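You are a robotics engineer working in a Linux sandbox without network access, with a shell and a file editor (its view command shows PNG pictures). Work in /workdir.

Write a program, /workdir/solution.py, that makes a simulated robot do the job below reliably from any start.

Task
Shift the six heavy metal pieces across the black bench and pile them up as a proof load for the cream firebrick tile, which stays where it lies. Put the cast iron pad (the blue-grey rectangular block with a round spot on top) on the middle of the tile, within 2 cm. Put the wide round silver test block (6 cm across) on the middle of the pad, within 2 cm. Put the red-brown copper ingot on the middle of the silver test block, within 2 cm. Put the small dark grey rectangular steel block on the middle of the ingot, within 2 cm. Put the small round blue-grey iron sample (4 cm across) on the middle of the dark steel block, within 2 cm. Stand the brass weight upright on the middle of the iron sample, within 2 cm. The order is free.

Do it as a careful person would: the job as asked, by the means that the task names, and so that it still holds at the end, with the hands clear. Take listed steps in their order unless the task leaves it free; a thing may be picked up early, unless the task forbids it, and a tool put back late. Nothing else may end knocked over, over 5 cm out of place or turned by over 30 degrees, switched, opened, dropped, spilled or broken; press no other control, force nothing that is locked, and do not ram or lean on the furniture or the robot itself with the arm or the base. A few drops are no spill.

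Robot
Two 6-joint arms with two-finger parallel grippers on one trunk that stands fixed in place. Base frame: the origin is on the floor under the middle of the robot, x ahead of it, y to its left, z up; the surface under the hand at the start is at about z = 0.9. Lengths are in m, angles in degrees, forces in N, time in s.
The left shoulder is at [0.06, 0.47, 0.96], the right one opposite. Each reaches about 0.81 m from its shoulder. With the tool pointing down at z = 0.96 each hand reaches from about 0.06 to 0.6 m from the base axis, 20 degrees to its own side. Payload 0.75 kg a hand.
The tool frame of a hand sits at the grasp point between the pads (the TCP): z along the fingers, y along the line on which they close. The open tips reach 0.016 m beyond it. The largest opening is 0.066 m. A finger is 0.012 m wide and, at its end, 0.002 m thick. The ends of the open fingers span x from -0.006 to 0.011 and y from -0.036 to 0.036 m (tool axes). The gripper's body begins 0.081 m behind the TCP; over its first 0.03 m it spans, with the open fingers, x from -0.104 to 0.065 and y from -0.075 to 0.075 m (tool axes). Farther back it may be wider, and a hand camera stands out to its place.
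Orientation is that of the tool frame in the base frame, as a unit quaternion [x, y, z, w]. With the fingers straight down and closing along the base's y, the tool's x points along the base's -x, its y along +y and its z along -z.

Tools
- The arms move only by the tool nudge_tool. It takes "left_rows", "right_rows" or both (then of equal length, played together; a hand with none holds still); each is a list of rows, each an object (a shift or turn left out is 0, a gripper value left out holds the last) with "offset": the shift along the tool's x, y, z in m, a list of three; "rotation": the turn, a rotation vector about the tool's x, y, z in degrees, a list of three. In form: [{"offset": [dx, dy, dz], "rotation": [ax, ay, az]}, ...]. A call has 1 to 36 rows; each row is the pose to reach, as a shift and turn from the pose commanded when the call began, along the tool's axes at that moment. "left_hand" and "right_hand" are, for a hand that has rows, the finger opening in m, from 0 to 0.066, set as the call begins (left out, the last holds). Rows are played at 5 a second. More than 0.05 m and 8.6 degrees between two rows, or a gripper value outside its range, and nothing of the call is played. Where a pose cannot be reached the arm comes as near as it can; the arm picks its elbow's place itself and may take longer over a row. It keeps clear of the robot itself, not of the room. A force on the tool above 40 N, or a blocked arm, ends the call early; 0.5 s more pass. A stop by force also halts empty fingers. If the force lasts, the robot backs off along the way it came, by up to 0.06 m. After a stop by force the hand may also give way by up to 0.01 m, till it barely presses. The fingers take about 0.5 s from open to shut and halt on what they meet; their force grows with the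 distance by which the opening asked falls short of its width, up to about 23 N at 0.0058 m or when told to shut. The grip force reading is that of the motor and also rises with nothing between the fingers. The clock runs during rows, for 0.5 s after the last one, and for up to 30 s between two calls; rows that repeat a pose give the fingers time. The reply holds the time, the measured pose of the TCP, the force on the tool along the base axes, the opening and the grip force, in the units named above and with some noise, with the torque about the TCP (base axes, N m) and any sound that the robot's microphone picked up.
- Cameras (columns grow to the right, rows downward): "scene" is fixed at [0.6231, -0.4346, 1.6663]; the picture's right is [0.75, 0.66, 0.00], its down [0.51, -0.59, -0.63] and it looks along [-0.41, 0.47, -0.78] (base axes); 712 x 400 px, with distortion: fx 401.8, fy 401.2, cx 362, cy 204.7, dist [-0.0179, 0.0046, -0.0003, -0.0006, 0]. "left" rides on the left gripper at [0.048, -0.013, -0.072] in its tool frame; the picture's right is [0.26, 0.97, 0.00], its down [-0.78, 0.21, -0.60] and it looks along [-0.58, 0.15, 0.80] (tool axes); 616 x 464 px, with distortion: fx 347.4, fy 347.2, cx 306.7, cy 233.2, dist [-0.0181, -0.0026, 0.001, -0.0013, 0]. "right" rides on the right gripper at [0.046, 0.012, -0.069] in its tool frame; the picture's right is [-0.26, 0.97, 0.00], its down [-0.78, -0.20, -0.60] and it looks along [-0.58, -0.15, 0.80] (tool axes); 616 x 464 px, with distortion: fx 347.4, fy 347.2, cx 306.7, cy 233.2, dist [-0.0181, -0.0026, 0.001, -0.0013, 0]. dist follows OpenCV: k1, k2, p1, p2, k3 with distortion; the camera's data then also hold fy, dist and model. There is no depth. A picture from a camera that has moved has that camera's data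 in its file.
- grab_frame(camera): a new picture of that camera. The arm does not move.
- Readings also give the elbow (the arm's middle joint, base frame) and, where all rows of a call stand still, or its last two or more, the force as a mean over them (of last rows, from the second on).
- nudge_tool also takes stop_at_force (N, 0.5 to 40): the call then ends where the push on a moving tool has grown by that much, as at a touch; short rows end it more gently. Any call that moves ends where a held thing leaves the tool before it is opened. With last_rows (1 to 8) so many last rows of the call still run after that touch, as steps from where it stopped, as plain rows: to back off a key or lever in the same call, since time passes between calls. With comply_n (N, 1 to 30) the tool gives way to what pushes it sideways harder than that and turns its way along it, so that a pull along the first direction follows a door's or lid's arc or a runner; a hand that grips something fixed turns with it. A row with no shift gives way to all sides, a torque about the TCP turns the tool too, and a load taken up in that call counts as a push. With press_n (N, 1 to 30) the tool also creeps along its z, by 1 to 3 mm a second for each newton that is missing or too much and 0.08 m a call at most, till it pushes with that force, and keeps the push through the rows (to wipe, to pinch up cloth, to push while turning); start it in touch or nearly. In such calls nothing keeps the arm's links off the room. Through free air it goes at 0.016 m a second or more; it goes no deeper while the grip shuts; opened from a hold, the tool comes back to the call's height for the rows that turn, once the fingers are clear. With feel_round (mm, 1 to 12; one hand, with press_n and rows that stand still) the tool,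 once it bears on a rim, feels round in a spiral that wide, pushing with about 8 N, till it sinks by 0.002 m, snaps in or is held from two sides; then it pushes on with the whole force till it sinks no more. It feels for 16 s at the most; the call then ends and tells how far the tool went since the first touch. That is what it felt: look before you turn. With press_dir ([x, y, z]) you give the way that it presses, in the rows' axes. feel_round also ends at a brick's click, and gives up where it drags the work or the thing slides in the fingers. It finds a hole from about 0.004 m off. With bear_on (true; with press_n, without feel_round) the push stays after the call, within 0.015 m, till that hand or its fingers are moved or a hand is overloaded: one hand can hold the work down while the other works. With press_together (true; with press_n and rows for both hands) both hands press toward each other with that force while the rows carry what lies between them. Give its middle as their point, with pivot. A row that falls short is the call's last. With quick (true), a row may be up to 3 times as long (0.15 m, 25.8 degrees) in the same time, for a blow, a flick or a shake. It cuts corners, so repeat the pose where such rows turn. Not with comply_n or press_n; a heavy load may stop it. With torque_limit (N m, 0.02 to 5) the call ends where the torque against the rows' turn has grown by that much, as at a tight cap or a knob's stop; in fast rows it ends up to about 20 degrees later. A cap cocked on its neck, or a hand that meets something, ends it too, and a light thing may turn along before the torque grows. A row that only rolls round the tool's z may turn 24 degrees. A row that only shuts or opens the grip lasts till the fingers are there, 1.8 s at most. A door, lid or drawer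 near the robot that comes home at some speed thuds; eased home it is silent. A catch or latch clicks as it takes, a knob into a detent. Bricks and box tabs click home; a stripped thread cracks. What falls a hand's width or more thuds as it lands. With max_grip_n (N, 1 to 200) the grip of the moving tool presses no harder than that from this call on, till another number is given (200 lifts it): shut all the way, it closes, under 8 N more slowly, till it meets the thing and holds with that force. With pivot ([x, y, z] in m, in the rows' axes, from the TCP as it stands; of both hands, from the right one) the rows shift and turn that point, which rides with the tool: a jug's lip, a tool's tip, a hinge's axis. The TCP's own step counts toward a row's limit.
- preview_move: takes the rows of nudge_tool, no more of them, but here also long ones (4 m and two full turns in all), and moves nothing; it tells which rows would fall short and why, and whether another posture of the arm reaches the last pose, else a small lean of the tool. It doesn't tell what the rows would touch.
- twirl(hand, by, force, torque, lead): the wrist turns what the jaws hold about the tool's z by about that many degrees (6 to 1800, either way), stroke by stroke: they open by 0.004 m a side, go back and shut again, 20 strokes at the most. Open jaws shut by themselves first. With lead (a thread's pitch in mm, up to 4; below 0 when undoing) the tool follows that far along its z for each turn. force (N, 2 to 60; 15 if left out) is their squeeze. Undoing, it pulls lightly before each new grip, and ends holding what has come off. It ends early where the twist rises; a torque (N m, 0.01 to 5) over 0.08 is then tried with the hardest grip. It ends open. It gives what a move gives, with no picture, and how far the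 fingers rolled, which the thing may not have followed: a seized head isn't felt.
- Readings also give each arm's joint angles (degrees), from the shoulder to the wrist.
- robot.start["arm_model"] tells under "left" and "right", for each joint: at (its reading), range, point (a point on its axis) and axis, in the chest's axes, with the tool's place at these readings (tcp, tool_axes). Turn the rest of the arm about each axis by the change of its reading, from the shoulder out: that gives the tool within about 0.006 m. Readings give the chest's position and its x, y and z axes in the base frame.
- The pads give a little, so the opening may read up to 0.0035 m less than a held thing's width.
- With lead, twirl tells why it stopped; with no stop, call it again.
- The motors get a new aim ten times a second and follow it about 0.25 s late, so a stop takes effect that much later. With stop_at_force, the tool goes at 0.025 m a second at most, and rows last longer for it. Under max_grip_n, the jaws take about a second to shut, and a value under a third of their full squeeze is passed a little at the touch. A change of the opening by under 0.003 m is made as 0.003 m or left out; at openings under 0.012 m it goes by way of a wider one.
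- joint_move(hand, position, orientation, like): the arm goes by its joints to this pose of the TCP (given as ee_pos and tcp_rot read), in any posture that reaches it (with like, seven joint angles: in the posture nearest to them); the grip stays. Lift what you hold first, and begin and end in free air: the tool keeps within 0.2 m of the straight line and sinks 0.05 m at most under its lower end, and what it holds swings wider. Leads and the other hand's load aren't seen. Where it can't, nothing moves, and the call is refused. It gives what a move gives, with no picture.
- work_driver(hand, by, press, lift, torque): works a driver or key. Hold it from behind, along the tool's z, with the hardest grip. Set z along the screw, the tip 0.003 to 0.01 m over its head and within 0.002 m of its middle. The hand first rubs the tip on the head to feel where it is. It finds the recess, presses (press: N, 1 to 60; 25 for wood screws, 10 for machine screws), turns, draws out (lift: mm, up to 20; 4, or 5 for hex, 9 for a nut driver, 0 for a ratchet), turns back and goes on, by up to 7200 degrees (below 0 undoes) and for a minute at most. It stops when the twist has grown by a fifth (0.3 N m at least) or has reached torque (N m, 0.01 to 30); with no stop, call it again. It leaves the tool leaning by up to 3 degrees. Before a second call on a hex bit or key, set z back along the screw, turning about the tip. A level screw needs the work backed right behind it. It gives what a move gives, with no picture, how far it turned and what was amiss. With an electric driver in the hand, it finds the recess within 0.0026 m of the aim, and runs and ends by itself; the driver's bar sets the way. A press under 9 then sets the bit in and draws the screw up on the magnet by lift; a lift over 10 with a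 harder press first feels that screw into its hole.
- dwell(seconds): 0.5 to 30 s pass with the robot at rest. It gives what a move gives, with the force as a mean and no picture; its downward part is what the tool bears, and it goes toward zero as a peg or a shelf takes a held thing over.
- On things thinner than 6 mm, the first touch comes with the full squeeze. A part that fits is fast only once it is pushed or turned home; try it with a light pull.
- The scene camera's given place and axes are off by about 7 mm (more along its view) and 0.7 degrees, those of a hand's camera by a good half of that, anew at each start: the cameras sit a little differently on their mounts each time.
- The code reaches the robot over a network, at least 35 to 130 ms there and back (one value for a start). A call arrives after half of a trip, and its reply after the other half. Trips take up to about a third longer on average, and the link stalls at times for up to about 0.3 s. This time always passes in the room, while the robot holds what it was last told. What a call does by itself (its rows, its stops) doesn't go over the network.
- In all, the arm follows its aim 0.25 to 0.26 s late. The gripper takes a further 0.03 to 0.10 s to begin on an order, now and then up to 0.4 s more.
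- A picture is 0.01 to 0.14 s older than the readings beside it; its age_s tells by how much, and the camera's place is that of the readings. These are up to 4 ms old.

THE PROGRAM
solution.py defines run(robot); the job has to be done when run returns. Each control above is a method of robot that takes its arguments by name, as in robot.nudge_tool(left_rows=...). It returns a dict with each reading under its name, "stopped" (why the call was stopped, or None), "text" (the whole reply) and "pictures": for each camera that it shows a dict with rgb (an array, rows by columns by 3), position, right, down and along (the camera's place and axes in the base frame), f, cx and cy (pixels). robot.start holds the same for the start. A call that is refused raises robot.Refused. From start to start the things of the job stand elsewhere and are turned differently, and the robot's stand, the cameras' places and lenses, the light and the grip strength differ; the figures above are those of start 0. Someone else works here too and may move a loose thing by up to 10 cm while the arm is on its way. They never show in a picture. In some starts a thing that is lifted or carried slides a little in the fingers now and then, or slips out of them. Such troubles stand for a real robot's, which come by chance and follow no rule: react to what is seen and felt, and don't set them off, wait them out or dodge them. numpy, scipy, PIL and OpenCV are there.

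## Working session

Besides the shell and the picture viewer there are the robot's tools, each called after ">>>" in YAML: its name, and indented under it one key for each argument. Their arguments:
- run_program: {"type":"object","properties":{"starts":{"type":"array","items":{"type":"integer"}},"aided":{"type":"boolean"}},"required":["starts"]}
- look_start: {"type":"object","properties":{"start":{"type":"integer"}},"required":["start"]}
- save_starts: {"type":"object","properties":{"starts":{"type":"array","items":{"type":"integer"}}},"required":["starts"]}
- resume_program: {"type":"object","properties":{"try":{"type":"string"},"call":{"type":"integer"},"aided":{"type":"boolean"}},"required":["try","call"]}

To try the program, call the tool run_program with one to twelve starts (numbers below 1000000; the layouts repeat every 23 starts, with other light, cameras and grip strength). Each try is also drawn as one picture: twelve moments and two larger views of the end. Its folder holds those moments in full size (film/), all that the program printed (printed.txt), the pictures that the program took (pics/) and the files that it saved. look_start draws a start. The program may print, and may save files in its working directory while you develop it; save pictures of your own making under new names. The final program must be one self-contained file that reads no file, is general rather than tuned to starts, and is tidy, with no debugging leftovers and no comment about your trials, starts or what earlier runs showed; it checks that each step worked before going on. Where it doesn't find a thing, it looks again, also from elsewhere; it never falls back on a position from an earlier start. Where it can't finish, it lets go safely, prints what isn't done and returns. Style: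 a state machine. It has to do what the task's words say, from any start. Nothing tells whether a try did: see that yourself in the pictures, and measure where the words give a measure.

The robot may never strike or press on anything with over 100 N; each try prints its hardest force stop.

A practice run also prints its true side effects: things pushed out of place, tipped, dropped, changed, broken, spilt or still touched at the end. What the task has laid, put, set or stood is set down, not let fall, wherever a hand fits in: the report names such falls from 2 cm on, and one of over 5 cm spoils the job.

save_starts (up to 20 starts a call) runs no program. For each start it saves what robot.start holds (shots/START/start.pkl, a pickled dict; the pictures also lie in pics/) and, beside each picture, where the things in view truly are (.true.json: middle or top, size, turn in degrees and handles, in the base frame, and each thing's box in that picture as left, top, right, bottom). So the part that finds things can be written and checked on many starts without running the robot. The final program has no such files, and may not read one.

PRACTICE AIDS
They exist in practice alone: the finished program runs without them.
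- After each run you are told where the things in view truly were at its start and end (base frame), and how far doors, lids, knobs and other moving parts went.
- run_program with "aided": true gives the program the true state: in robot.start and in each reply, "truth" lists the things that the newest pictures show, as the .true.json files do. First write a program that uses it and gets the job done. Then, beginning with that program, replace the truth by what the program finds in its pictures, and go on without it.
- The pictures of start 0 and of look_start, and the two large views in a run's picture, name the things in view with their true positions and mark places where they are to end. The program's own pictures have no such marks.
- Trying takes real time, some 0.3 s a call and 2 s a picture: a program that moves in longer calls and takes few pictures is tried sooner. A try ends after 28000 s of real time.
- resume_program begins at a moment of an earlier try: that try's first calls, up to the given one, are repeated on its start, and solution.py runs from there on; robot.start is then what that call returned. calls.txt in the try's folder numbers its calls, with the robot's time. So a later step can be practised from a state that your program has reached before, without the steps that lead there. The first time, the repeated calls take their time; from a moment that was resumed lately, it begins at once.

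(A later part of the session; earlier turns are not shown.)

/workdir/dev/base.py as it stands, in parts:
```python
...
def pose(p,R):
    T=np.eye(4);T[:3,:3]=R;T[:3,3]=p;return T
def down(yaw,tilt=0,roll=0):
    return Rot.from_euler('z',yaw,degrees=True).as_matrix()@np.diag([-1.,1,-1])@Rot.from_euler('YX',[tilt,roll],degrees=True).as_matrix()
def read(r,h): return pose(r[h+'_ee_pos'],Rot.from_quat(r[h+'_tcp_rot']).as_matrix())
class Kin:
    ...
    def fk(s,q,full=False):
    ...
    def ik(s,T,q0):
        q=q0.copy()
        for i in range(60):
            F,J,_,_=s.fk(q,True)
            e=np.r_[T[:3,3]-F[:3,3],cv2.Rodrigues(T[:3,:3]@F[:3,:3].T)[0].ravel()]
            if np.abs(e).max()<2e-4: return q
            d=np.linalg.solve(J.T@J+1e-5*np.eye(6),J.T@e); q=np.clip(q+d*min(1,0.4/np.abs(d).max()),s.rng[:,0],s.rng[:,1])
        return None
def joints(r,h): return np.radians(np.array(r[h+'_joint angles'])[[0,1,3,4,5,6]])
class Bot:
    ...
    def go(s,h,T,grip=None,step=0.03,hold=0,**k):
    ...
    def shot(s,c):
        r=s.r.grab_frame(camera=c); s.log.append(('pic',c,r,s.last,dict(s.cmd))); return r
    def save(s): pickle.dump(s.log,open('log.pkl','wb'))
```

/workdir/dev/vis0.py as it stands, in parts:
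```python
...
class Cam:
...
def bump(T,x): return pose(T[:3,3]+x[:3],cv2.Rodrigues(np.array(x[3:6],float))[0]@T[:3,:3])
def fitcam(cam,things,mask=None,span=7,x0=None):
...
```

View /workdir/dev/c_004_start0.png

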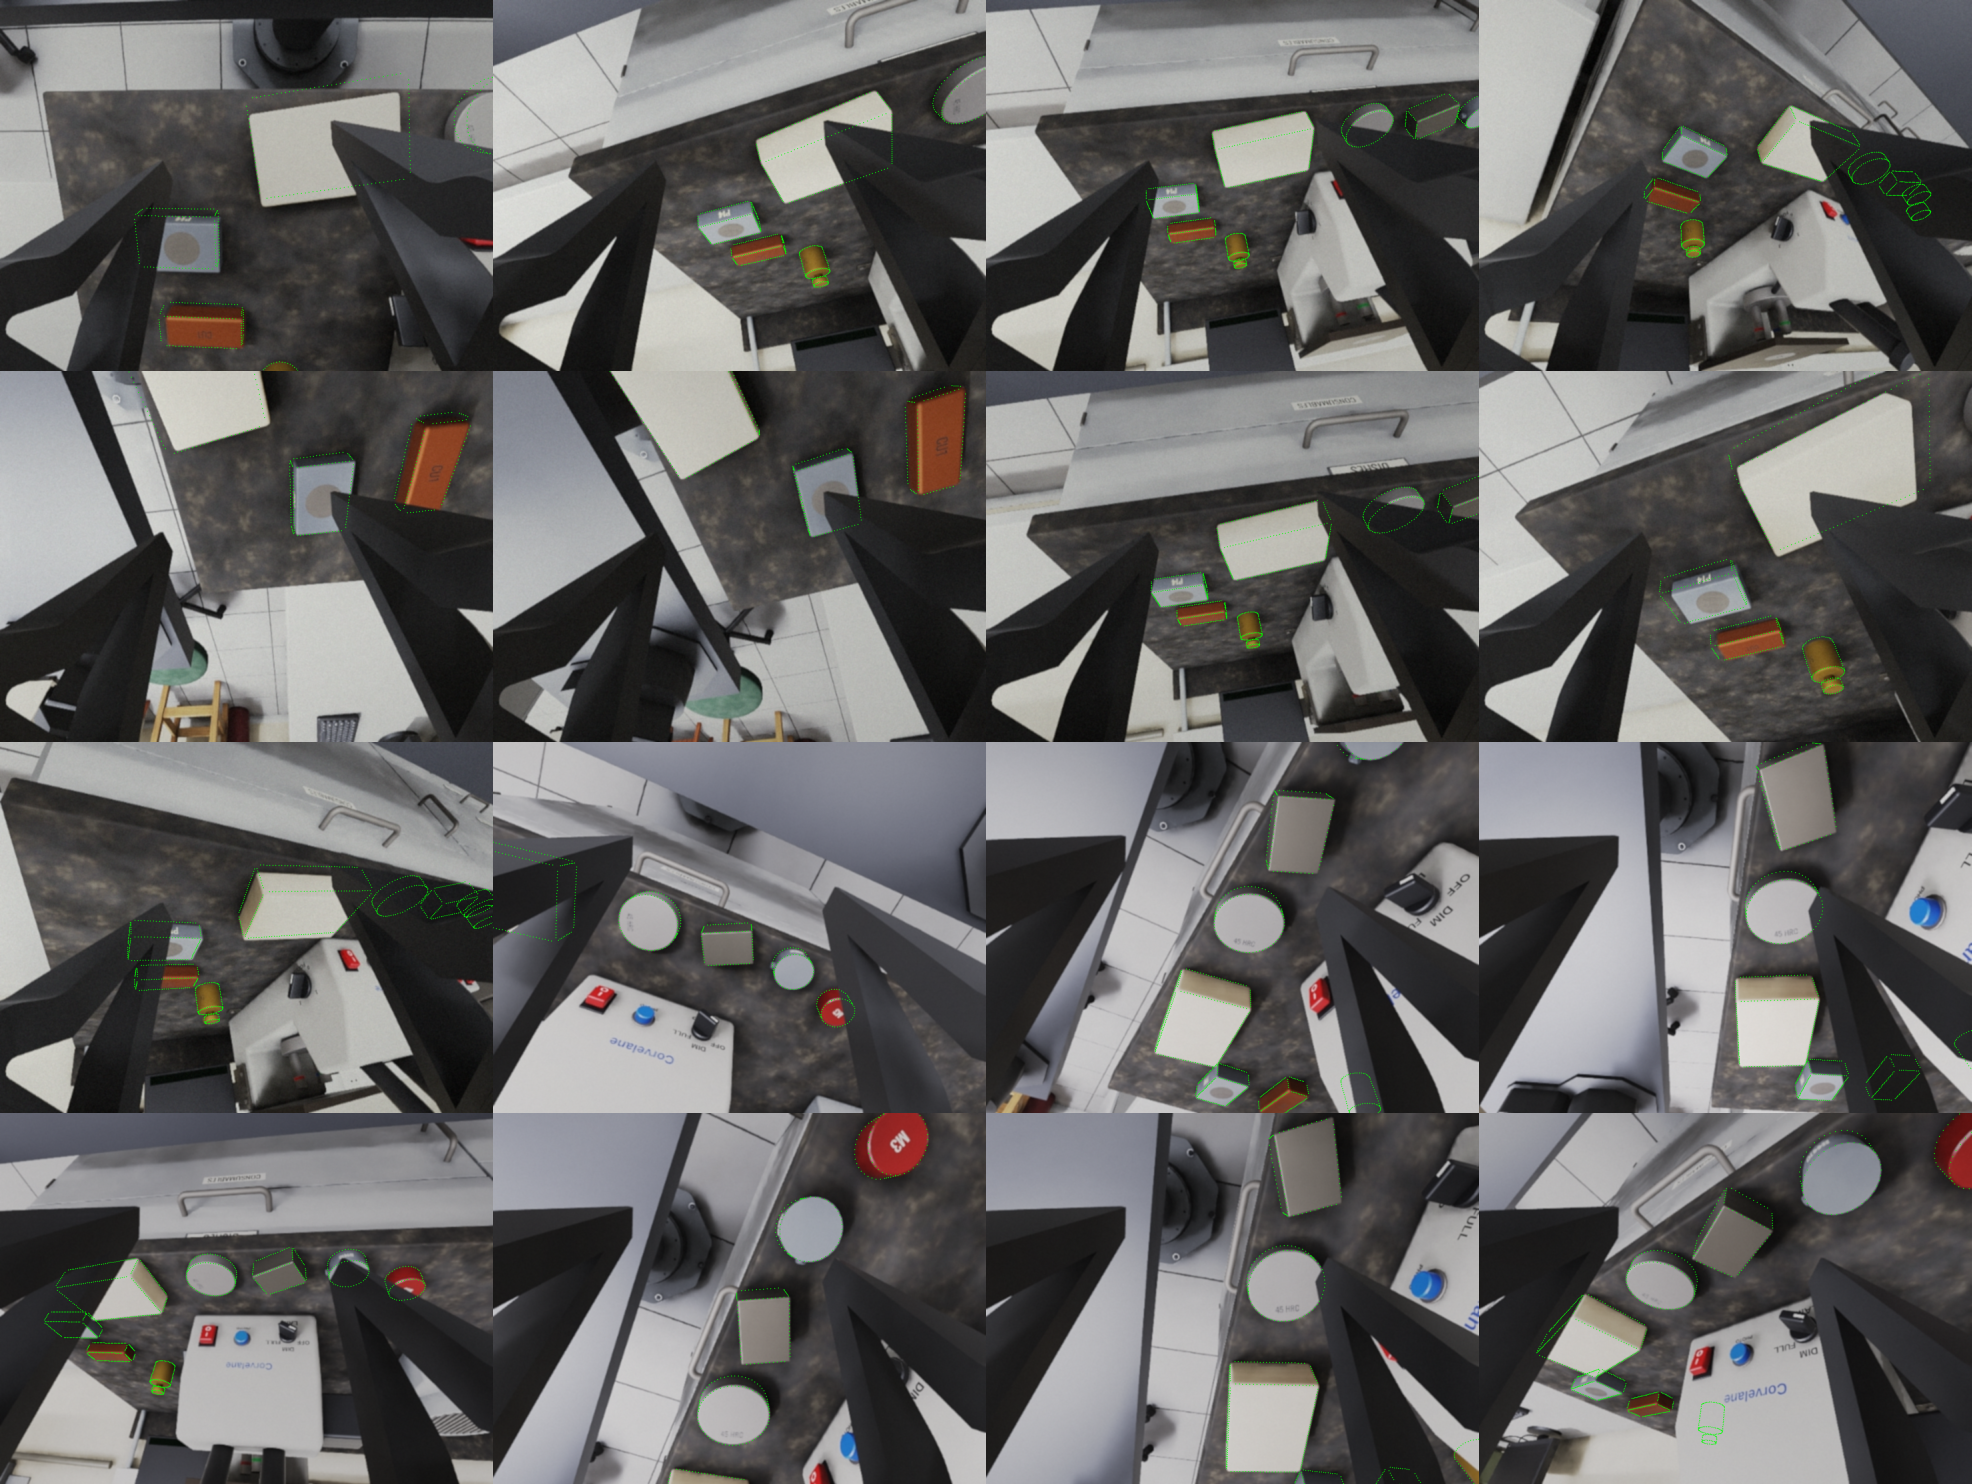

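```bash
cd /workdir; cat > dev/cal2.py <<'E'
import sys; sys.path.insert(0,'dev')
from vis0 import *
np.set_printoptions(suppress=True,linewidth=200)
D=pickle.load(open('dev/cal1.pkl','rb'))
def torque(k,q,load=0):
    T,J,A,P=k.fk(q,True)
    pts=[(0.80,P[1]*0.33+P[2]*0.67,1),(0.32,P[2]*.5+P[3]*.5,2),(0.41,P[3]*.5+P[4]*.5,3),(0.115,P[4]*.6+P[5]*.4,4),(0.6,(T@[-0.025,0,-0.095,1])[:3],5),(load,T[:3,3],5)]
    tau=np.zeros(6)
    for m,p,j in pts: tau[:j+1]+=(np.cross(p-P[:j+1],[0,0,-9.81*m])*A[:j+1]).sum(1)
    return tau
def pred(k,r,p,mode):
    tau=r.setdefault('tau',torque(k,r['q']))
    dq=p[:6].copy()
    if 'c' in mode: dq+=p[12:18]*tau
    if 'b' in mode: dq+=p[18:24]*np.tanh(tau/0.02)
    if 'g' in mode: dq+=p[24:30]*(r['q']-k.at)
    if 'd' in mode: dq+=p[30:36]*np.sign(k.ik(r['cmd'],r['q'])-r['q']) if 'sg' not in r else p[30:36]*r['sg']
    return k.fk(r['q']+dq)@np.linalg.inv(k.fk(r['q']))@r['T0']@bump(np.eye(4),p[6:12])
def err(A,B): return np.r_[A[:3,3]-B[:3,3],cv2.Rodrigues(A[:3,:3]@B[:3,:3].T)[0].ravel()]
SIG=np.array([.05]*6+[.004]*3+[.007]*3+[.02]*6+[.02]*6+[.03]*6+[.02]*6)
def fit(k,rs,mode):
    for r in rs:
        r['W']=np.linalg.cholesky(np.linalg.inv(np.linalg.inv(r['f']['H'])+np.diag([.001]*3+[.003]*3)**2)).T
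    f=lambda p:np.r_[np.concatenate([r['W']@err(pred(k,r,p,mode),r['T']) for r in rs]),p/SIG]
    s=least_squares(f,np.zeros(len(SIG)),loss='soft_l1',x_scale=SIG,max_nfev=15)
    E=np.array([err(pred(k,r,s.x,mode),r['T']) for r in rs]);return s.x,E,s.cost
if __name__=='__main__':
  for run,(st,res) in D.items():
    for h in('right','left'):
        k=Kin(st,h);rs=[r for r in res if r['h']==h]
        for r in rs:
            qc=k.ik(r['cmd'],r['q']);r['sg']=np.sign(qc-r['q']);r['lag']=qc-r['q']
        g=[r for r in rs if r['f']['frac']>0.75 and r['f']['n']>150]
        p,E,c=fit(k,g,'c')
        for r in rs:
            cam=Cam(r['pic']);r['f']=fitcam(cam,r['truth'],span=1,x0=err(pred(k,r,p,'c'),r['T0']));r['T']=cam.T
        g=[r for r in rs if r['f']['frac']>0.7 and r['f']['n']>150 and len(r['f']['objs'])>=3]
        print(run,h,len(g))
        for mode in['','c','b','cb','cbg','cbd']:
            p,E,c=fit(k,g,mode)
            print('  %-4s cost %5.0f'%(mode,c),'med mm',(np.median(abs(E[:,:3]),0)*1e3).round(1),'deg',np.degrees(np.median(abs(E[:,3:]),0)).round(2),end=' ')
            if mode in('c','cb'): print('off',np.degrees(p[:6]).round(1),'mnt',(p[6:9]*1e3).round(1),np.degrees(p[9:12]).round(1),'c',np.degrees(p[13:18]).round(2),'b',np.degrees(p[19:24]).round(2),end='')
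            print()
  pickle.dump(D,open('dev/cal1.pkl','wb'))
E
time python3 dev/cal2.py
```

```text
004_start0 right 32
       cost    60 med mm [0.9 1.2 1.1] deg [0.1  0.1  0.04] 
  c    cost    45 med mm [0.8 1.3 0.7] deg [0.19 0.15 0.05] off [-0.7 -1.3  2.7  3.3 -2.   3.9] mnt [ -0.9  -2.2 -17.3] [-0.3 -0.1  0. ] c [ 0.08 -0.42  0.69 -0.21  0.02] b [0. 0. 0. 0. 0.]
  b    cost    56 med mm [0.9 1.  1.1] deg [0.11 0.1  0.07] 
  cb   cost    45 med mm [0.8 1.3 0.7] deg [0.18 0.14 0.05] off [-0.7 -1.2  1.8  3.3 -2.   3.9] mnt [ -0.8  -2.2 -17.3] [-0.3 -0.1  0. ] c [ 0.09 -0.25  0.67  0.06  0.  ] b [-0.19  0.28 -0.01 -0.08  0.11]
  cbg  cost    33 med mm [0.8 0.9 0.8] deg [0.13 0.14 0.09] 
  cbd  cost    44 med mm [0.9 1.2 0.8] deg [0.2  0.14 0.05] 
004_start0 left 30
       cost    49 med mm [1.6 0.5 0.8] deg [0.1  0.35 0.04] 
  c    cost    39 med mm [1.2 0.4 0.6] deg [0.15 0.21 0.03] off [ 0.1 -1.5  2.   2.3 -2.5 -3.5] mnt [1.6 1.9 7.5] [ 0.  -0.2 -0.1] c [ 0.1  -0.21  0.61  0.07  0.01] b [0. 0. 0. 0. 0.]
  b    cost    47 med mm [1.6 0.6 0.8] deg [0.11 0.36 0.04] 
  cb   cost    39 med mm [1.1 0.5 0.5] deg [0.15 0.21 0.03] off [ 0.1 -1.3  1.7  2.3 -2.5 -3.5] mnt [1.6 1.9 7.5] [ 0.  -0.2 -0.1] c [ 0.1  -0.17  0.68  0.26  0.  ] b [-0.19  0.23 -0.01 -0.04  0.08]
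  cbg  cost    38 med mm [0.9 0.5 0.5] deg [0.15 0.22 0.03] 
  cbd  cost    39 med mm [1.2 0.5 0.6] deg [0.14 0.2  0.03] 
004_start4 right 32
       cost    61 med mm [0.8 1.4 0.7] deg [0.17 0.19 0.06] 
  c    cost    59 med mm [0.8 1.3 0.7] deg [0.24 0.16 0.06] off [-1.   0.2 -1.2  0.8  1.8  2.1] mnt [-1.2  0.9 -5.1] [-0.  -0.2 -0.1] c [-0.    0.2  -0.61 -0.21  0.02] b [0. 0. 0. 0. 0.]
  b    cost    60 med mm [0.8 1.3 0.7] deg [0.18 0.16 0.07] 
  cb   cost    59 med mm [0.8 1.3 0.6] deg [0.25 0.16 0.06] off [-1.   0.2 -1.1  0.8  1.8  2.1] mnt [-1.2  0.9 -5. ] [-0.  -0.2 -0.1] c [-0.    0.22 -0.6  -0.05  0.01] b [ 0.03 -0.17 -0.   -0.04  0.33]
  cbg  cost    53 med mm [0.7 1.  0.6] deg [0.14 0.18 0.08] 
  cbd  cost    56 med mm [0.8 1.  0.4] deg [0.19 0.17 0.05] 
004_start4 left 31
       cost    24 med mm [0.5 0.4 0.4] deg [0.09 0.22 0.04] 
  c    cost    22 med mm [0.6 0.4 0.5] deg [0.1  0.21 0.03] off [-0.1 -0.5  0.7  1.  -1.1 -0.5] mnt [-1.  -1.8  1.8] [ 0.1 -0.  -0. ] c [ 0.03  0.    0.05 -0.51 -0.  ] b [0. 0. 0. 0. 0.]
  b    cost    22 med mm [0.7 0.4 0.4] deg [0.08 0.25 0.03] 
  cb   cost    21 med mm [0.6 0.4 0.4] deg [0.1  0.21 0.03] off [-0.1 -0.4  0.6  1.  -1.2 -0.5] mnt [-1.1 -1.7  1.7] [ 0.2 -0.  -0. ] c [ 0.03  0.02  0.22 -0.34 -0.  ] b [-0.06  0.09 -0.04 -0.03 -0.04]
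  cbg  cost    21 med mm [0.5 0.4 0.4] deg [0.09 0.21 0.04] 
  cbd  cost    21 med mm [0.6 0.4 0.5] deg [0.08 0.2  0.04] 
004_start6 right 31
       cost    39 med mm [0.7 1.  1.1] deg [0.09 0.14 0.05] 
  c    cost    34 med mm [0.7 0.9 1. ] deg [0.14 0.1  0.05] off [ 0.4  0.8 -0.9 -2.   0.9 -0.3] mnt [ 2.3 -0.1 -8.3] [ 0.1 -0.3 -0.3] c [-0.04  0.15 -0.73 -0.43  0.03] b [0. 0. 0. 0. 0.]
  b    cost    38 med mm [0.7 0.9 1. ] deg [0.1  0.13 0.05] 
  cb   cost    34 med mm [0.7 0.9 1. ] deg [0.14 0.11 0.05] off [ 0.4  0.7 -0.8 -2.   0.9 -0.3] mnt [ 2.3 -0.1 -8.3] [ 0.1 -0.3 -0.3] c [-0.04  0.16 -0.75 -0.35  0.  ] b [ 0.11 -0.13  0.   -0.02  0.23]
  cbg  cost    26 med mm [0.4 0.5 0.7] deg [0.08 0.09 0.06] 
  cbd  cost    33 med mm [0.7 0.9 0.9] deg [0.11 0.1  0.05] 
004_start6 left 30
       cost    47 med mm [1.3 0.9 1.8] deg [0.1  0.2  0.04] 
  c    cost    37 med mm [1.5 0.6 0.8] deg [0.15 0.27 0.05] off [ 0.2  1.4 -1.2 -2.4  1.2  0.7] mnt [-1.3 -1.7 -2.3] [ 0.  -0.3 -0.2] c [-0.12  0.17 -0.68 -0.62 -0.  ] b [0. 0. 0. 0. 0.]
  b    cost    46 med mm [1.3 0.8 1.7] deg [0.09 0.22 0.04] 
  cb   cost    36 med mm [1.6 0.6 0.8] deg [0.15 0.27 0.05] off [ 0.2  1.3 -0.9 -2.4  1.2  0.7] mnt [-1.3 -1.7 -2.3] [ 0.  -0.3 -0.2] c [-0.12  0.15 -0.64 -0.78 -0.  ] b [ 0.19 -0.15 -0.01  0.03 -0.05]
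  cbg  cost    33 med mm [1.  0.5 0.7] deg [0.12 0.28 0.04] 
  cbd  cost    35 med mm [1.4 0.7 1. ] deg [0.15 0.28 0.04] 
real	4m4.770s
user	4m3.939s
sys	0m0.916s
```

```bash
cd /workdir; cat > dev/lag.py <<'E'
import sys; sys.path.insert(0,'dev')
from cal2 import *
for run in D:
  log=pickle.load(open(f'runs/{run}/log.pkl','rb'))
  for h in('right','left'):
    k=Kin(log[0][1],h);L=[];prev=None;fe=[]
    for e in log:
        if e[0]=='move' and e[1]==h:
            q=joints(e[3],h);qc=k.ik(e[2],q)
            if qc is None: continue
            qb=k.ik(pose(e[2][:3,3]*.9+.1*pc[:3,3],e[2][:3,:3]@Rot.from_rotvec(.1*Rot.from_matrix(e[2][:3,:3].T@pc[:3,:3]).as_rotvec()).as_matrix()),qc) if prev is not None else None
            if qb is not None: L.append(np.r_[np.degrees(qc-q),np.degrees(qc-qb),torque(k,q)])
            prev=qc;pc=e[2];fe.append(err(k.fk(q),read(e[3],h)))
    L=np.array(L);print(run,h,'fk-read std',(np.std(fe,0)*1e3).round(1),'mean',(np.mean(fe,0)*1e3).round(1))
    for j in range(6):
        p=L[L[:,6+j]>0.3,j];n=L[L[:,6+j]<-0.3,j]
        print('   j',j,'pos %.2f+-%.2f  neg %.2f+-%.2f'%(np.median(p),p.std(),np.median(n),n.std()),'tau %.1f'%L[:,12+j].mean(),end=';' if j%2==0 else '\n')
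E
python3 dev/lag.py
```

```text
004_start0 right fk-read std [0.2 0.2 0.2 1.  1.2 1.1] mean [-0.1  0.   0.2 -0.3 -0.1  0.4]
   j 0 pos -0.07+-0.32  neg 0.05+-0.21 tau 0.0;   j 1 pos 0.88+-0.20  neg -1.08+-0.62 tau 4.8
   j 2 pos 0.18+-0.37  neg -0.60+-0.31 tau 3.5;   j 3 pos -0.04+-0.29  neg -0.08+-0.32 tau 0.1
   j 4 pos 0.42+-0.21  neg -0.31+-0.29 tau 0.1;   j 5 pos -0.01+-0.30  neg 0.01+-0.28 tau -0.0
004_start0 left fk-read std [0.2 0.2 0.3 1.  0.9 0.9] mean [-0.1  0.2  0.2  0.3  0.3 -0. ]
   j 0 pos -0.04+-0.14  neg -0.11+-0.41 tau 0.0;   j 1 pos 0.71+-0.37  neg -0.81+-0.32 tau 4.8
   j 2 pos 0.17+-0.15  neg -0.31+-0.37 tau 3.4;   j 3 pos 0.08+-0.28  neg -0.09+-0.22 tau 0.0
   j 4 pos 0.01+-0.28  neg -0.21+-0.21 tau 0.1;   j 5 pos 0.01+-0.18  neg -0.35+-0.39 tau 0.0
004_start4 right fk-read std [0.3 0.2 0.3 1.2 1.  1. ] mean [ 0.2  0.1  0.  -0.  -0.2  0. ]
   j 0 pos 0.04+-0.19  neg 0.04+-0.20 tau 0.0;   j 1 pos 0.55+-0.32  neg -1.06+-0.47 tau 5.2
   j 2 pos 0.36+-0.16  neg -0.43+-0.57 tau 3.4;   j 3 pos -0.14+-0.28  neg -0.10+-0.25 tau 0.1
   j 4 pos 0.23+-0.25  neg -0.24+-0.09 tau 0.1;   j 5 pos 0.19+-0.21  neg -0.11+-0.25 tau -0.0
004_start4 left fk-read std [0.2 0.2 0.2 0.9 1.2 1. ] mean [ 0.2  0.3  0.1  0.  -0.2 -0.3]
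   j 0 pos 0.06+-0.23  neg 0.04+-0.64 tau 0.0;   j 1 pos 0.74+-0.35  neg -0.65+-0.15 tau 4.1
   j 2 pos 0.10+-0.14  neg -0.48+-0.18 tau 3.4;   j 3 pos 0.09+-0.37  neg -0.05+-0.24 tau 0.0
   j 4 pos 0.33+-0.23  neg -0.16+-0.18 tau 0.0;   j 5 pos 0.25+-0.33  neg -0.12+-0.57 tau 0.0
004_start6 right fk-read std [0.2 0.2 0.3 1.2 1.  1.2] mean [-0.  -0.1  0.3  0.1 -0.3  0. ]
   j 0 pos -0.03+-0.19  neg -0.06+-0.16 tau 0.0;   j 1 pos 0.59+-0.35  neg -1.11+-0.54 tau 5.0
   j 2 pos 0.46+-0.36  neg -0.43+-0.49 tau 3.5;   j 3 pos 0.00+-0.19  neg 0.02+-0.25 tau 0.1
   j 4 pos 0.08+-0.31  neg -0.46+-0.21 tau 0.1;   j 5 pos 0.05+-0.11  neg -0.08+-0.16 tau -0.0
004_start6 left fk-read std [0.2 0.2 0.2 1.  0.9 1. ] mean [-0.  -0.2  0.4 -0.3 -0.1 -0. ]
   j 0 pos 0.10+-0.13  neg 0.00+-0.32 tau 0.0;   j 1 pos 0.77+-0.21  neg -0.91+-0.28 tau 5.4
   j 2 pos 0.24+-0.15  neg -0.36+-0.32 tau 3.4;   j 3 pos -0.02+-0.26  neg -0.13+-0.19 tau -0.0
   j 4 pos 0.18+-0.24  neg -0.19+-0.22 tau 0.1;   j 5 pos 0.22+-0.14  neg -0.17+-0.35 tau 0.0
```

```bash
cd /workdir; cat > dev/ex2.py <<'E'
def run(robot):
    b=Bot(robot)
    b.go('left',pose([0.15,0.3,1.15],down(-60)))
    b.go('right',pose([0.33,-0.5,1.1],down(-20)))
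    for w in(0.066,0.05,0.033,0.016,0.0,0.066):
        b.go('right',b.cmd['right'],grip=w,hold=3); b.shot('right')
    b.go('left',pose([0.14,0.2,1.05],down(-100)))
    for w in(0.066,0.05,0.033,0.016,0.0,0.066):
        b.go('left',b.cmd['left'],grip=w,hold=3); b.shot('left')
    # the right camera looks at the left hand and at the microscope
    b.go('left',pose([0.17,0.14,1.0],down(-90)))
    b.go('right',pose([0.2,-0.2,1.08],down(0)))
    b.go('right',pose([0.19,-0.1,1.04],down(95,-50)),hold=2); b.shot('right')
    for y in(-135,-180,-215,-90,0,45):
        if y==0: b.go('left',pose([0.17,0.14,1.0],down(-45)))
        b.go('left',pose([0.17,0.14,1.0],down(y)),hold=2); b.shot('right')
    b.go('left',pose([0.15,0.35,1.1],down(-40)))
    for p,y,t in(([0.36,-0.1,1.08],95,-40),([0.45,-0.12,1.08],100,-40),([0.56,-0.14,1.1],110,-35),([0.4,-0.12,1.2],95,-20),([0.25,-0.05,1.15],55,-30),([0.2,0.0,1.05],45,-45)):
        b.go('right',pose(p,down(y,t)),hold=2); b.shot('right')
    b.go('right',pose([0.25,-0.3,1.1],down(45,0)))
    for p,y,t in(([0.2,0.16,1.12],-10,-35),([0.24,0.36,1.12],-55,-35),([0.38,0.4,1.15],-95,-30),([0.46,0.42,1.18],-100,-25)):
        b.go('left',pose(p,down(y,t)),hold=2); b.shot('left')
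    # small steps
    h='right'; b.go(h,pose([0.42,-0.2,1.0],down(45,0)),hold=2)
    for d in([0,0,-.003],[0,0,-.003],[0,0,-.003],[0,0,.003],[0,0,.003],[0,0,.003],[0,0,.003],[.002,0,0],[.002,0,0],[.002,0,0],[0,.002,0],[0,.002,0],[0,.002,0],[0,-.002,0],[0,-.002,0],[0,-.002,0],[0,0,0],[0,0,0],[0,0,-.02],[0,0,-.01],[0,0,0]):
        X=b.cmd[h].copy();X[:3,3]+=d;r=b.go(h,X);q=joints(r,h)
        print(d,((read(r,h)[:3,3]-X[:3,3])*1e3).round(1),np.degrees(b.kin[h].ik(X,q)-q).round(1),r[h+'_ft_force'])
    b.save()
E
cat dev/base.py dev/ex2.py > solution.py
```

```text
(no output)
```

>>> run_program:
  starts: [4]
  aided: true

```text
start 4: the program ran to its end; ended at 99 s after 88 calls; force stops 0; side effects: none; picture: runs/005_start4/film.png
truly, at the start (base frame, m): cast iron pad middle [0.379, -0.245, 0.91], turned -90.0 degrees; firebrick tile middle [0.355, -0.089, 0.916], turned 27.0 degrees; hardness test block middle [0.336, 0.025, 0.907], turned 75.0 degrees; copper ingot sample middle [0.455, -0.224, 0.911], turned -90.0 degrees; steel block middle [0.308, 0.109, 0.912], turned 6.0 degrees; spark sample middle [0.321, 0.212, 0.909], turned -44.0 degrees; brass weight middle [0.537, -0.108, 0.929], turned -118.0 degrees; metallurgical microscope photo button middle [0.385, 0.148, 0.946], slid to -0.0 (shut 0.0, open 0.004); metallurgical microscope power switch middle [0.385, 0.1, 0.941], turned to -0.0 degrees (shut 0.0, open 24.0); microscope lamp knob middle [0.379, 0.21, 0.94], turned to 0.0 degrees (shut 0.0, open 120.0); focus knob middle [0.46, 0.06, 0.948], turned to 0.0 degrees (shut 0.0, open 270.0); specimen mount middle [0.354, 0.28, 0.91], turned -110.0 degrees; objective turret middle [0.617, 0.158, 1.017], turned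 to 0.0 degrees (shut 0.0, open 120.0); dishes drawer middle [0.515, 0.12, 0.764], slid to 0.0 (shut 0.0, open 0.44)
truly, at the end (base frame, m): cast iron pad middle [0.379, -0.245, 0.91], turned -90.0 degrees; firebrick tile middle [0.355, -0.089, 0.916], turned 27.0 degrees; hardness test block middle [0.336, 0.025, 0.907], turned 75.0 degrees; copper ingot sample middle [0.455, -0.224, 0.911], turned -90.0 degrees; steel block middle [0.308, 0.109, 0.912], turned 6.0 degrees; spark sample middle [0.321, 0.212, 0.909], turned -44.0 degrees; brass weight middle [0.537, -0.108, 0.929], turned -118.0 degrees; metallurgical microscope power switch middle [0.385, 0.1, 0.941], turned to -0.0 degrees (shut 0.0, open 24.0); specimen mount middle [0.354, 0.28, 0.91], turned -110.0 degrees; metallurgical microscope photo button middle [0.385, 0.148, 0.946], slid to -0.0 (shut 0.0, open 0.004); microscope lamp knob middle [0.379, 0.21, 0.94], turned to 0.0 degrees (shut 0.0, open 120.0); objective turret middle [0.617, 0.158, 1.017], turned to 0.0 degrees (shut 0.0, open 120.0)
truly, parts that move: metallurgical microscope photo button slides from 0 (shut) to 4 (open) mm: -0 at the start, -0 to -0 on the way, -0 at the end; metallurgical microscope power switch turns from 0 (shut) to 24 (open) degrees: -0 at the start, -0 to -0 on the way, -0 at the end; microscope lamp knob turns from 0 (shut) to 120 (open) degrees: 0 at the start, 0 to 0 on the way, 0 at the end; focus knob turns from 0 (shut) to 270 (open) degrees: 0 at the start, 0 to 0 on the way, 0 at the end; objective turret turns from 0 (shut) to 120 (open) degrees: 0 at the start, 0 to 0 on the way, 0 at the end; dishes drawer slides from 0 (shut) to 440 (open) mm: 0 at the start, 0 to 0 on the way, 0 at the end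; ultrasonic bath power switch turns from 0 (shut) to 24 (open) degrees: -0 at the start, -0 to -0 on the way, -0 at the end; specimen dryer power switch turns from 0 (shut) to 24 (open) degrees: -0 at the start, -0 to -0 on the way, -0 at the end
[0, 0, -0.003] [-57.3  22.5  -6.2] [ -6.2   6.4 -10.6  -2.1   5.6 -10.3] [-5.8, -4.7, 1.1]
[0, 0, -0.003] [-56.1  23.6  -4. ] [ -6.2   6.4 -10.2  -2.1   5.5 -10.3] [-1.6, 0.7, 5.2]
[0, 0, -0.003] [-54.9  24.7  -2.8] [ -6.2   6.4  -9.8  -2.1   5.4 -10.3] [3.1, 3.1, 7.5]
[0, 0, 0.003] [-55.4  24.2  -6.3] [ -6.2   6.2 -10.4  -2.1   5.9 -10.3] [-3.1, -1.6, -0.4]
[0, 0, 0.003] [-56.6  23.1  -9.3] [ -6.1   6.1 -10.8  -2.1   6.1 -10.3] [-6.3, -6.0, -3.4]
[0, 0, 0.003] [-57.2  22.3 -11.3] [ -6.1   6.1 -11.1  -2.1   6.  -10.3] [-10.7, -9.9, -6.3]
[0, 0, 0.003] [-57.   22.6 -11.3] [ -6.1   6.  -11.   -2.1   6.  -10.3] [-10.4, -9.5, -6.9]
[0.002, 0, 0] [-57.8  22.3  -9.9] [ -6.2   6.3 -11.2  -2.1   6.  -10.3] [-12.2, -10.6, -7.3]
[0.002, 0, 0] [-58.3  22.3  -8.8] [ -6.2   6.7 -11.5  -2.1   6.1 -10.3] [-13.3, -12.2, -5.9]
[0.002, 0, 0] [-57.7  22.4  -8.2] [ -6.1   6.7 -11.4  -2.1   6.2 -10.2] [-13.4, -12.1, -7.1]
[0, 0.002, 0] [-56.6  21.2  -8. ] [ -5.9   6.8 -11.4  -2.1   6.1 -10. ] [-13.5, -13.4, -6.6]
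[0, 0.002, 0] [-56.2  20.4  -7.8] [ -5.8   6.8 -11.5  -2.1   6.1  -9.8] [-13.7, -13.6, -7.2]
[0, 0.002, 0] [-55.8  20.1  -7.7] [ -5.7   6.8 -11.5  -2.1   6.2  -9.8] [-13.6, -13.2, -7.6]
[0, -0.002, 0] [-55.8  22.3  -7.6] [ -5.9   6.5 -11.1  -2.1   6.  -10. ] [-4.5, -3.7, -0.5]
[0, -0.002, 0] [-55.7  24.3  -7.6] [ -6.1   6.3 -10.6  -2.1   5.8 -10.2] [-1.0, 0.1, 1.4]
[0, -0.002, 0] [-55.5  24.9  -8.7] [ -6.2   6.  -10.5  -2.1   5.8 -10.2] [6.9, 7.2, 5.9]
[0, 0, 0] [-55.3  24.5  -8.9] [ -6.1   6.  -10.5  -2.1   5.8 -10.2] [4.1, 4.6, 4.4]
[0, 0, 0] [-55.3  24.4  -9. ] [ -6.1   6.  -10.5  -2.1   5.8 -10.2] [3.0, 4.3, 2.5]
[0, 0, -0.02] [-54.7  24.5  -1.6] [ -6.1   6.3  -9.8  -2.1   5.4 -10.1] [3.1, 2.8, 6.9]
[0, 0, -0.01] [-55.1  24.4  -2. ] [ -6.1   6.3  -9.9  -2.1   5.5 -10.1] [1.8, 2.9, 7.3]
[0, 0, 0] [-54.7  24.4  -3. ] [ -6.1   6.2  -9.9  -2.1   5.6 -10.1] [1.4, 1.7, 7.0]
```

```bash
cd /workdir; cat > dev/l5.py <<'E'
import sys; sys.path.insert(0,'dev')
from cal2 import *
log=pickle.load(open('runs/005_start4/log.pkl','rb'));ims=[]
keys=set(log[0][1])
for i,e in enumerate(log):
    if e[0]=='move' and i<66:
        h=e[1];x=err(read(e[3],h),e[2]);new={k:v for k,v in e[3].items() if k not in keys and 'mean' not in k and 'allow' not in k}
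        if abs(x[:3]).max()>0.012 or new: print(i,h,e[2][:3,3],(x[:3]*1e3).round(),np.degrees(x[3:]).round(1),e[3][h+'_joint angles'],new,e[3]['text'].split('chest axes')[1][55:])
    if e[0]=='pic': ims.append(e[2]['pictures'][e[1]]['rgb'][...,::-1])
print(len(ims))
cv2.imwrite('dev/m1.png',np.vstack([np.hstack([ims[k] for k in r]) for r in([0,2,4],[6,8,10],[12,13,14],[15,17,18])]))
cv2.imwrite('dev/m2.png',np.vstack([np.hstack([ims[k] for k in r]) for r in([19,20,21],[22,23,24],[25,26,27])]))
E
python3 dev/l5.py
```

```text
50 right [ 0.56 -0.14  1.1 ] [-50.   8. -13.] [ 1.9  1.4 -4.6] [24.7, 48.2, 0.0, 16.0, 38.4, 105.7, -66.5] {'right hand out of reach, approached as far as the arm can': 'row 3 (row 3: the arm is stretched; short by 0.023 m and 2.0 degrees)'} 
52 right [ 0.4  -0.12  1.2 ] [-41.  20. -22.] [ 1.1  2.1 -4.6] [44.2, 21.5, 0.0, 39.1, 17.1, 105.1, -39.3] {} 
54 right [ 0.25 -0.05  1.15] [-42.  32.  -9.] [ 1.4  0.3 -4.4] [77.0, 5.2, 0.0, 73.5, -12.9, 73.2, 27.3] {} 
56 right [0.2  0.   1.05] [-39.  36.   6.] [ 2.7  0.2 -4.6] [90.9, 10.4, 0.0, 89.4, -42.5, 53.7, 69.1] {} 
58 right [ 0.25 -0.3   1.1 ] [-61.  37. -13.] [ 2.4  0.1 -4.5] [56.9, -22.9, 0.0, 107.7, 1.4, 93.2, 16.5] {} 
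29
```

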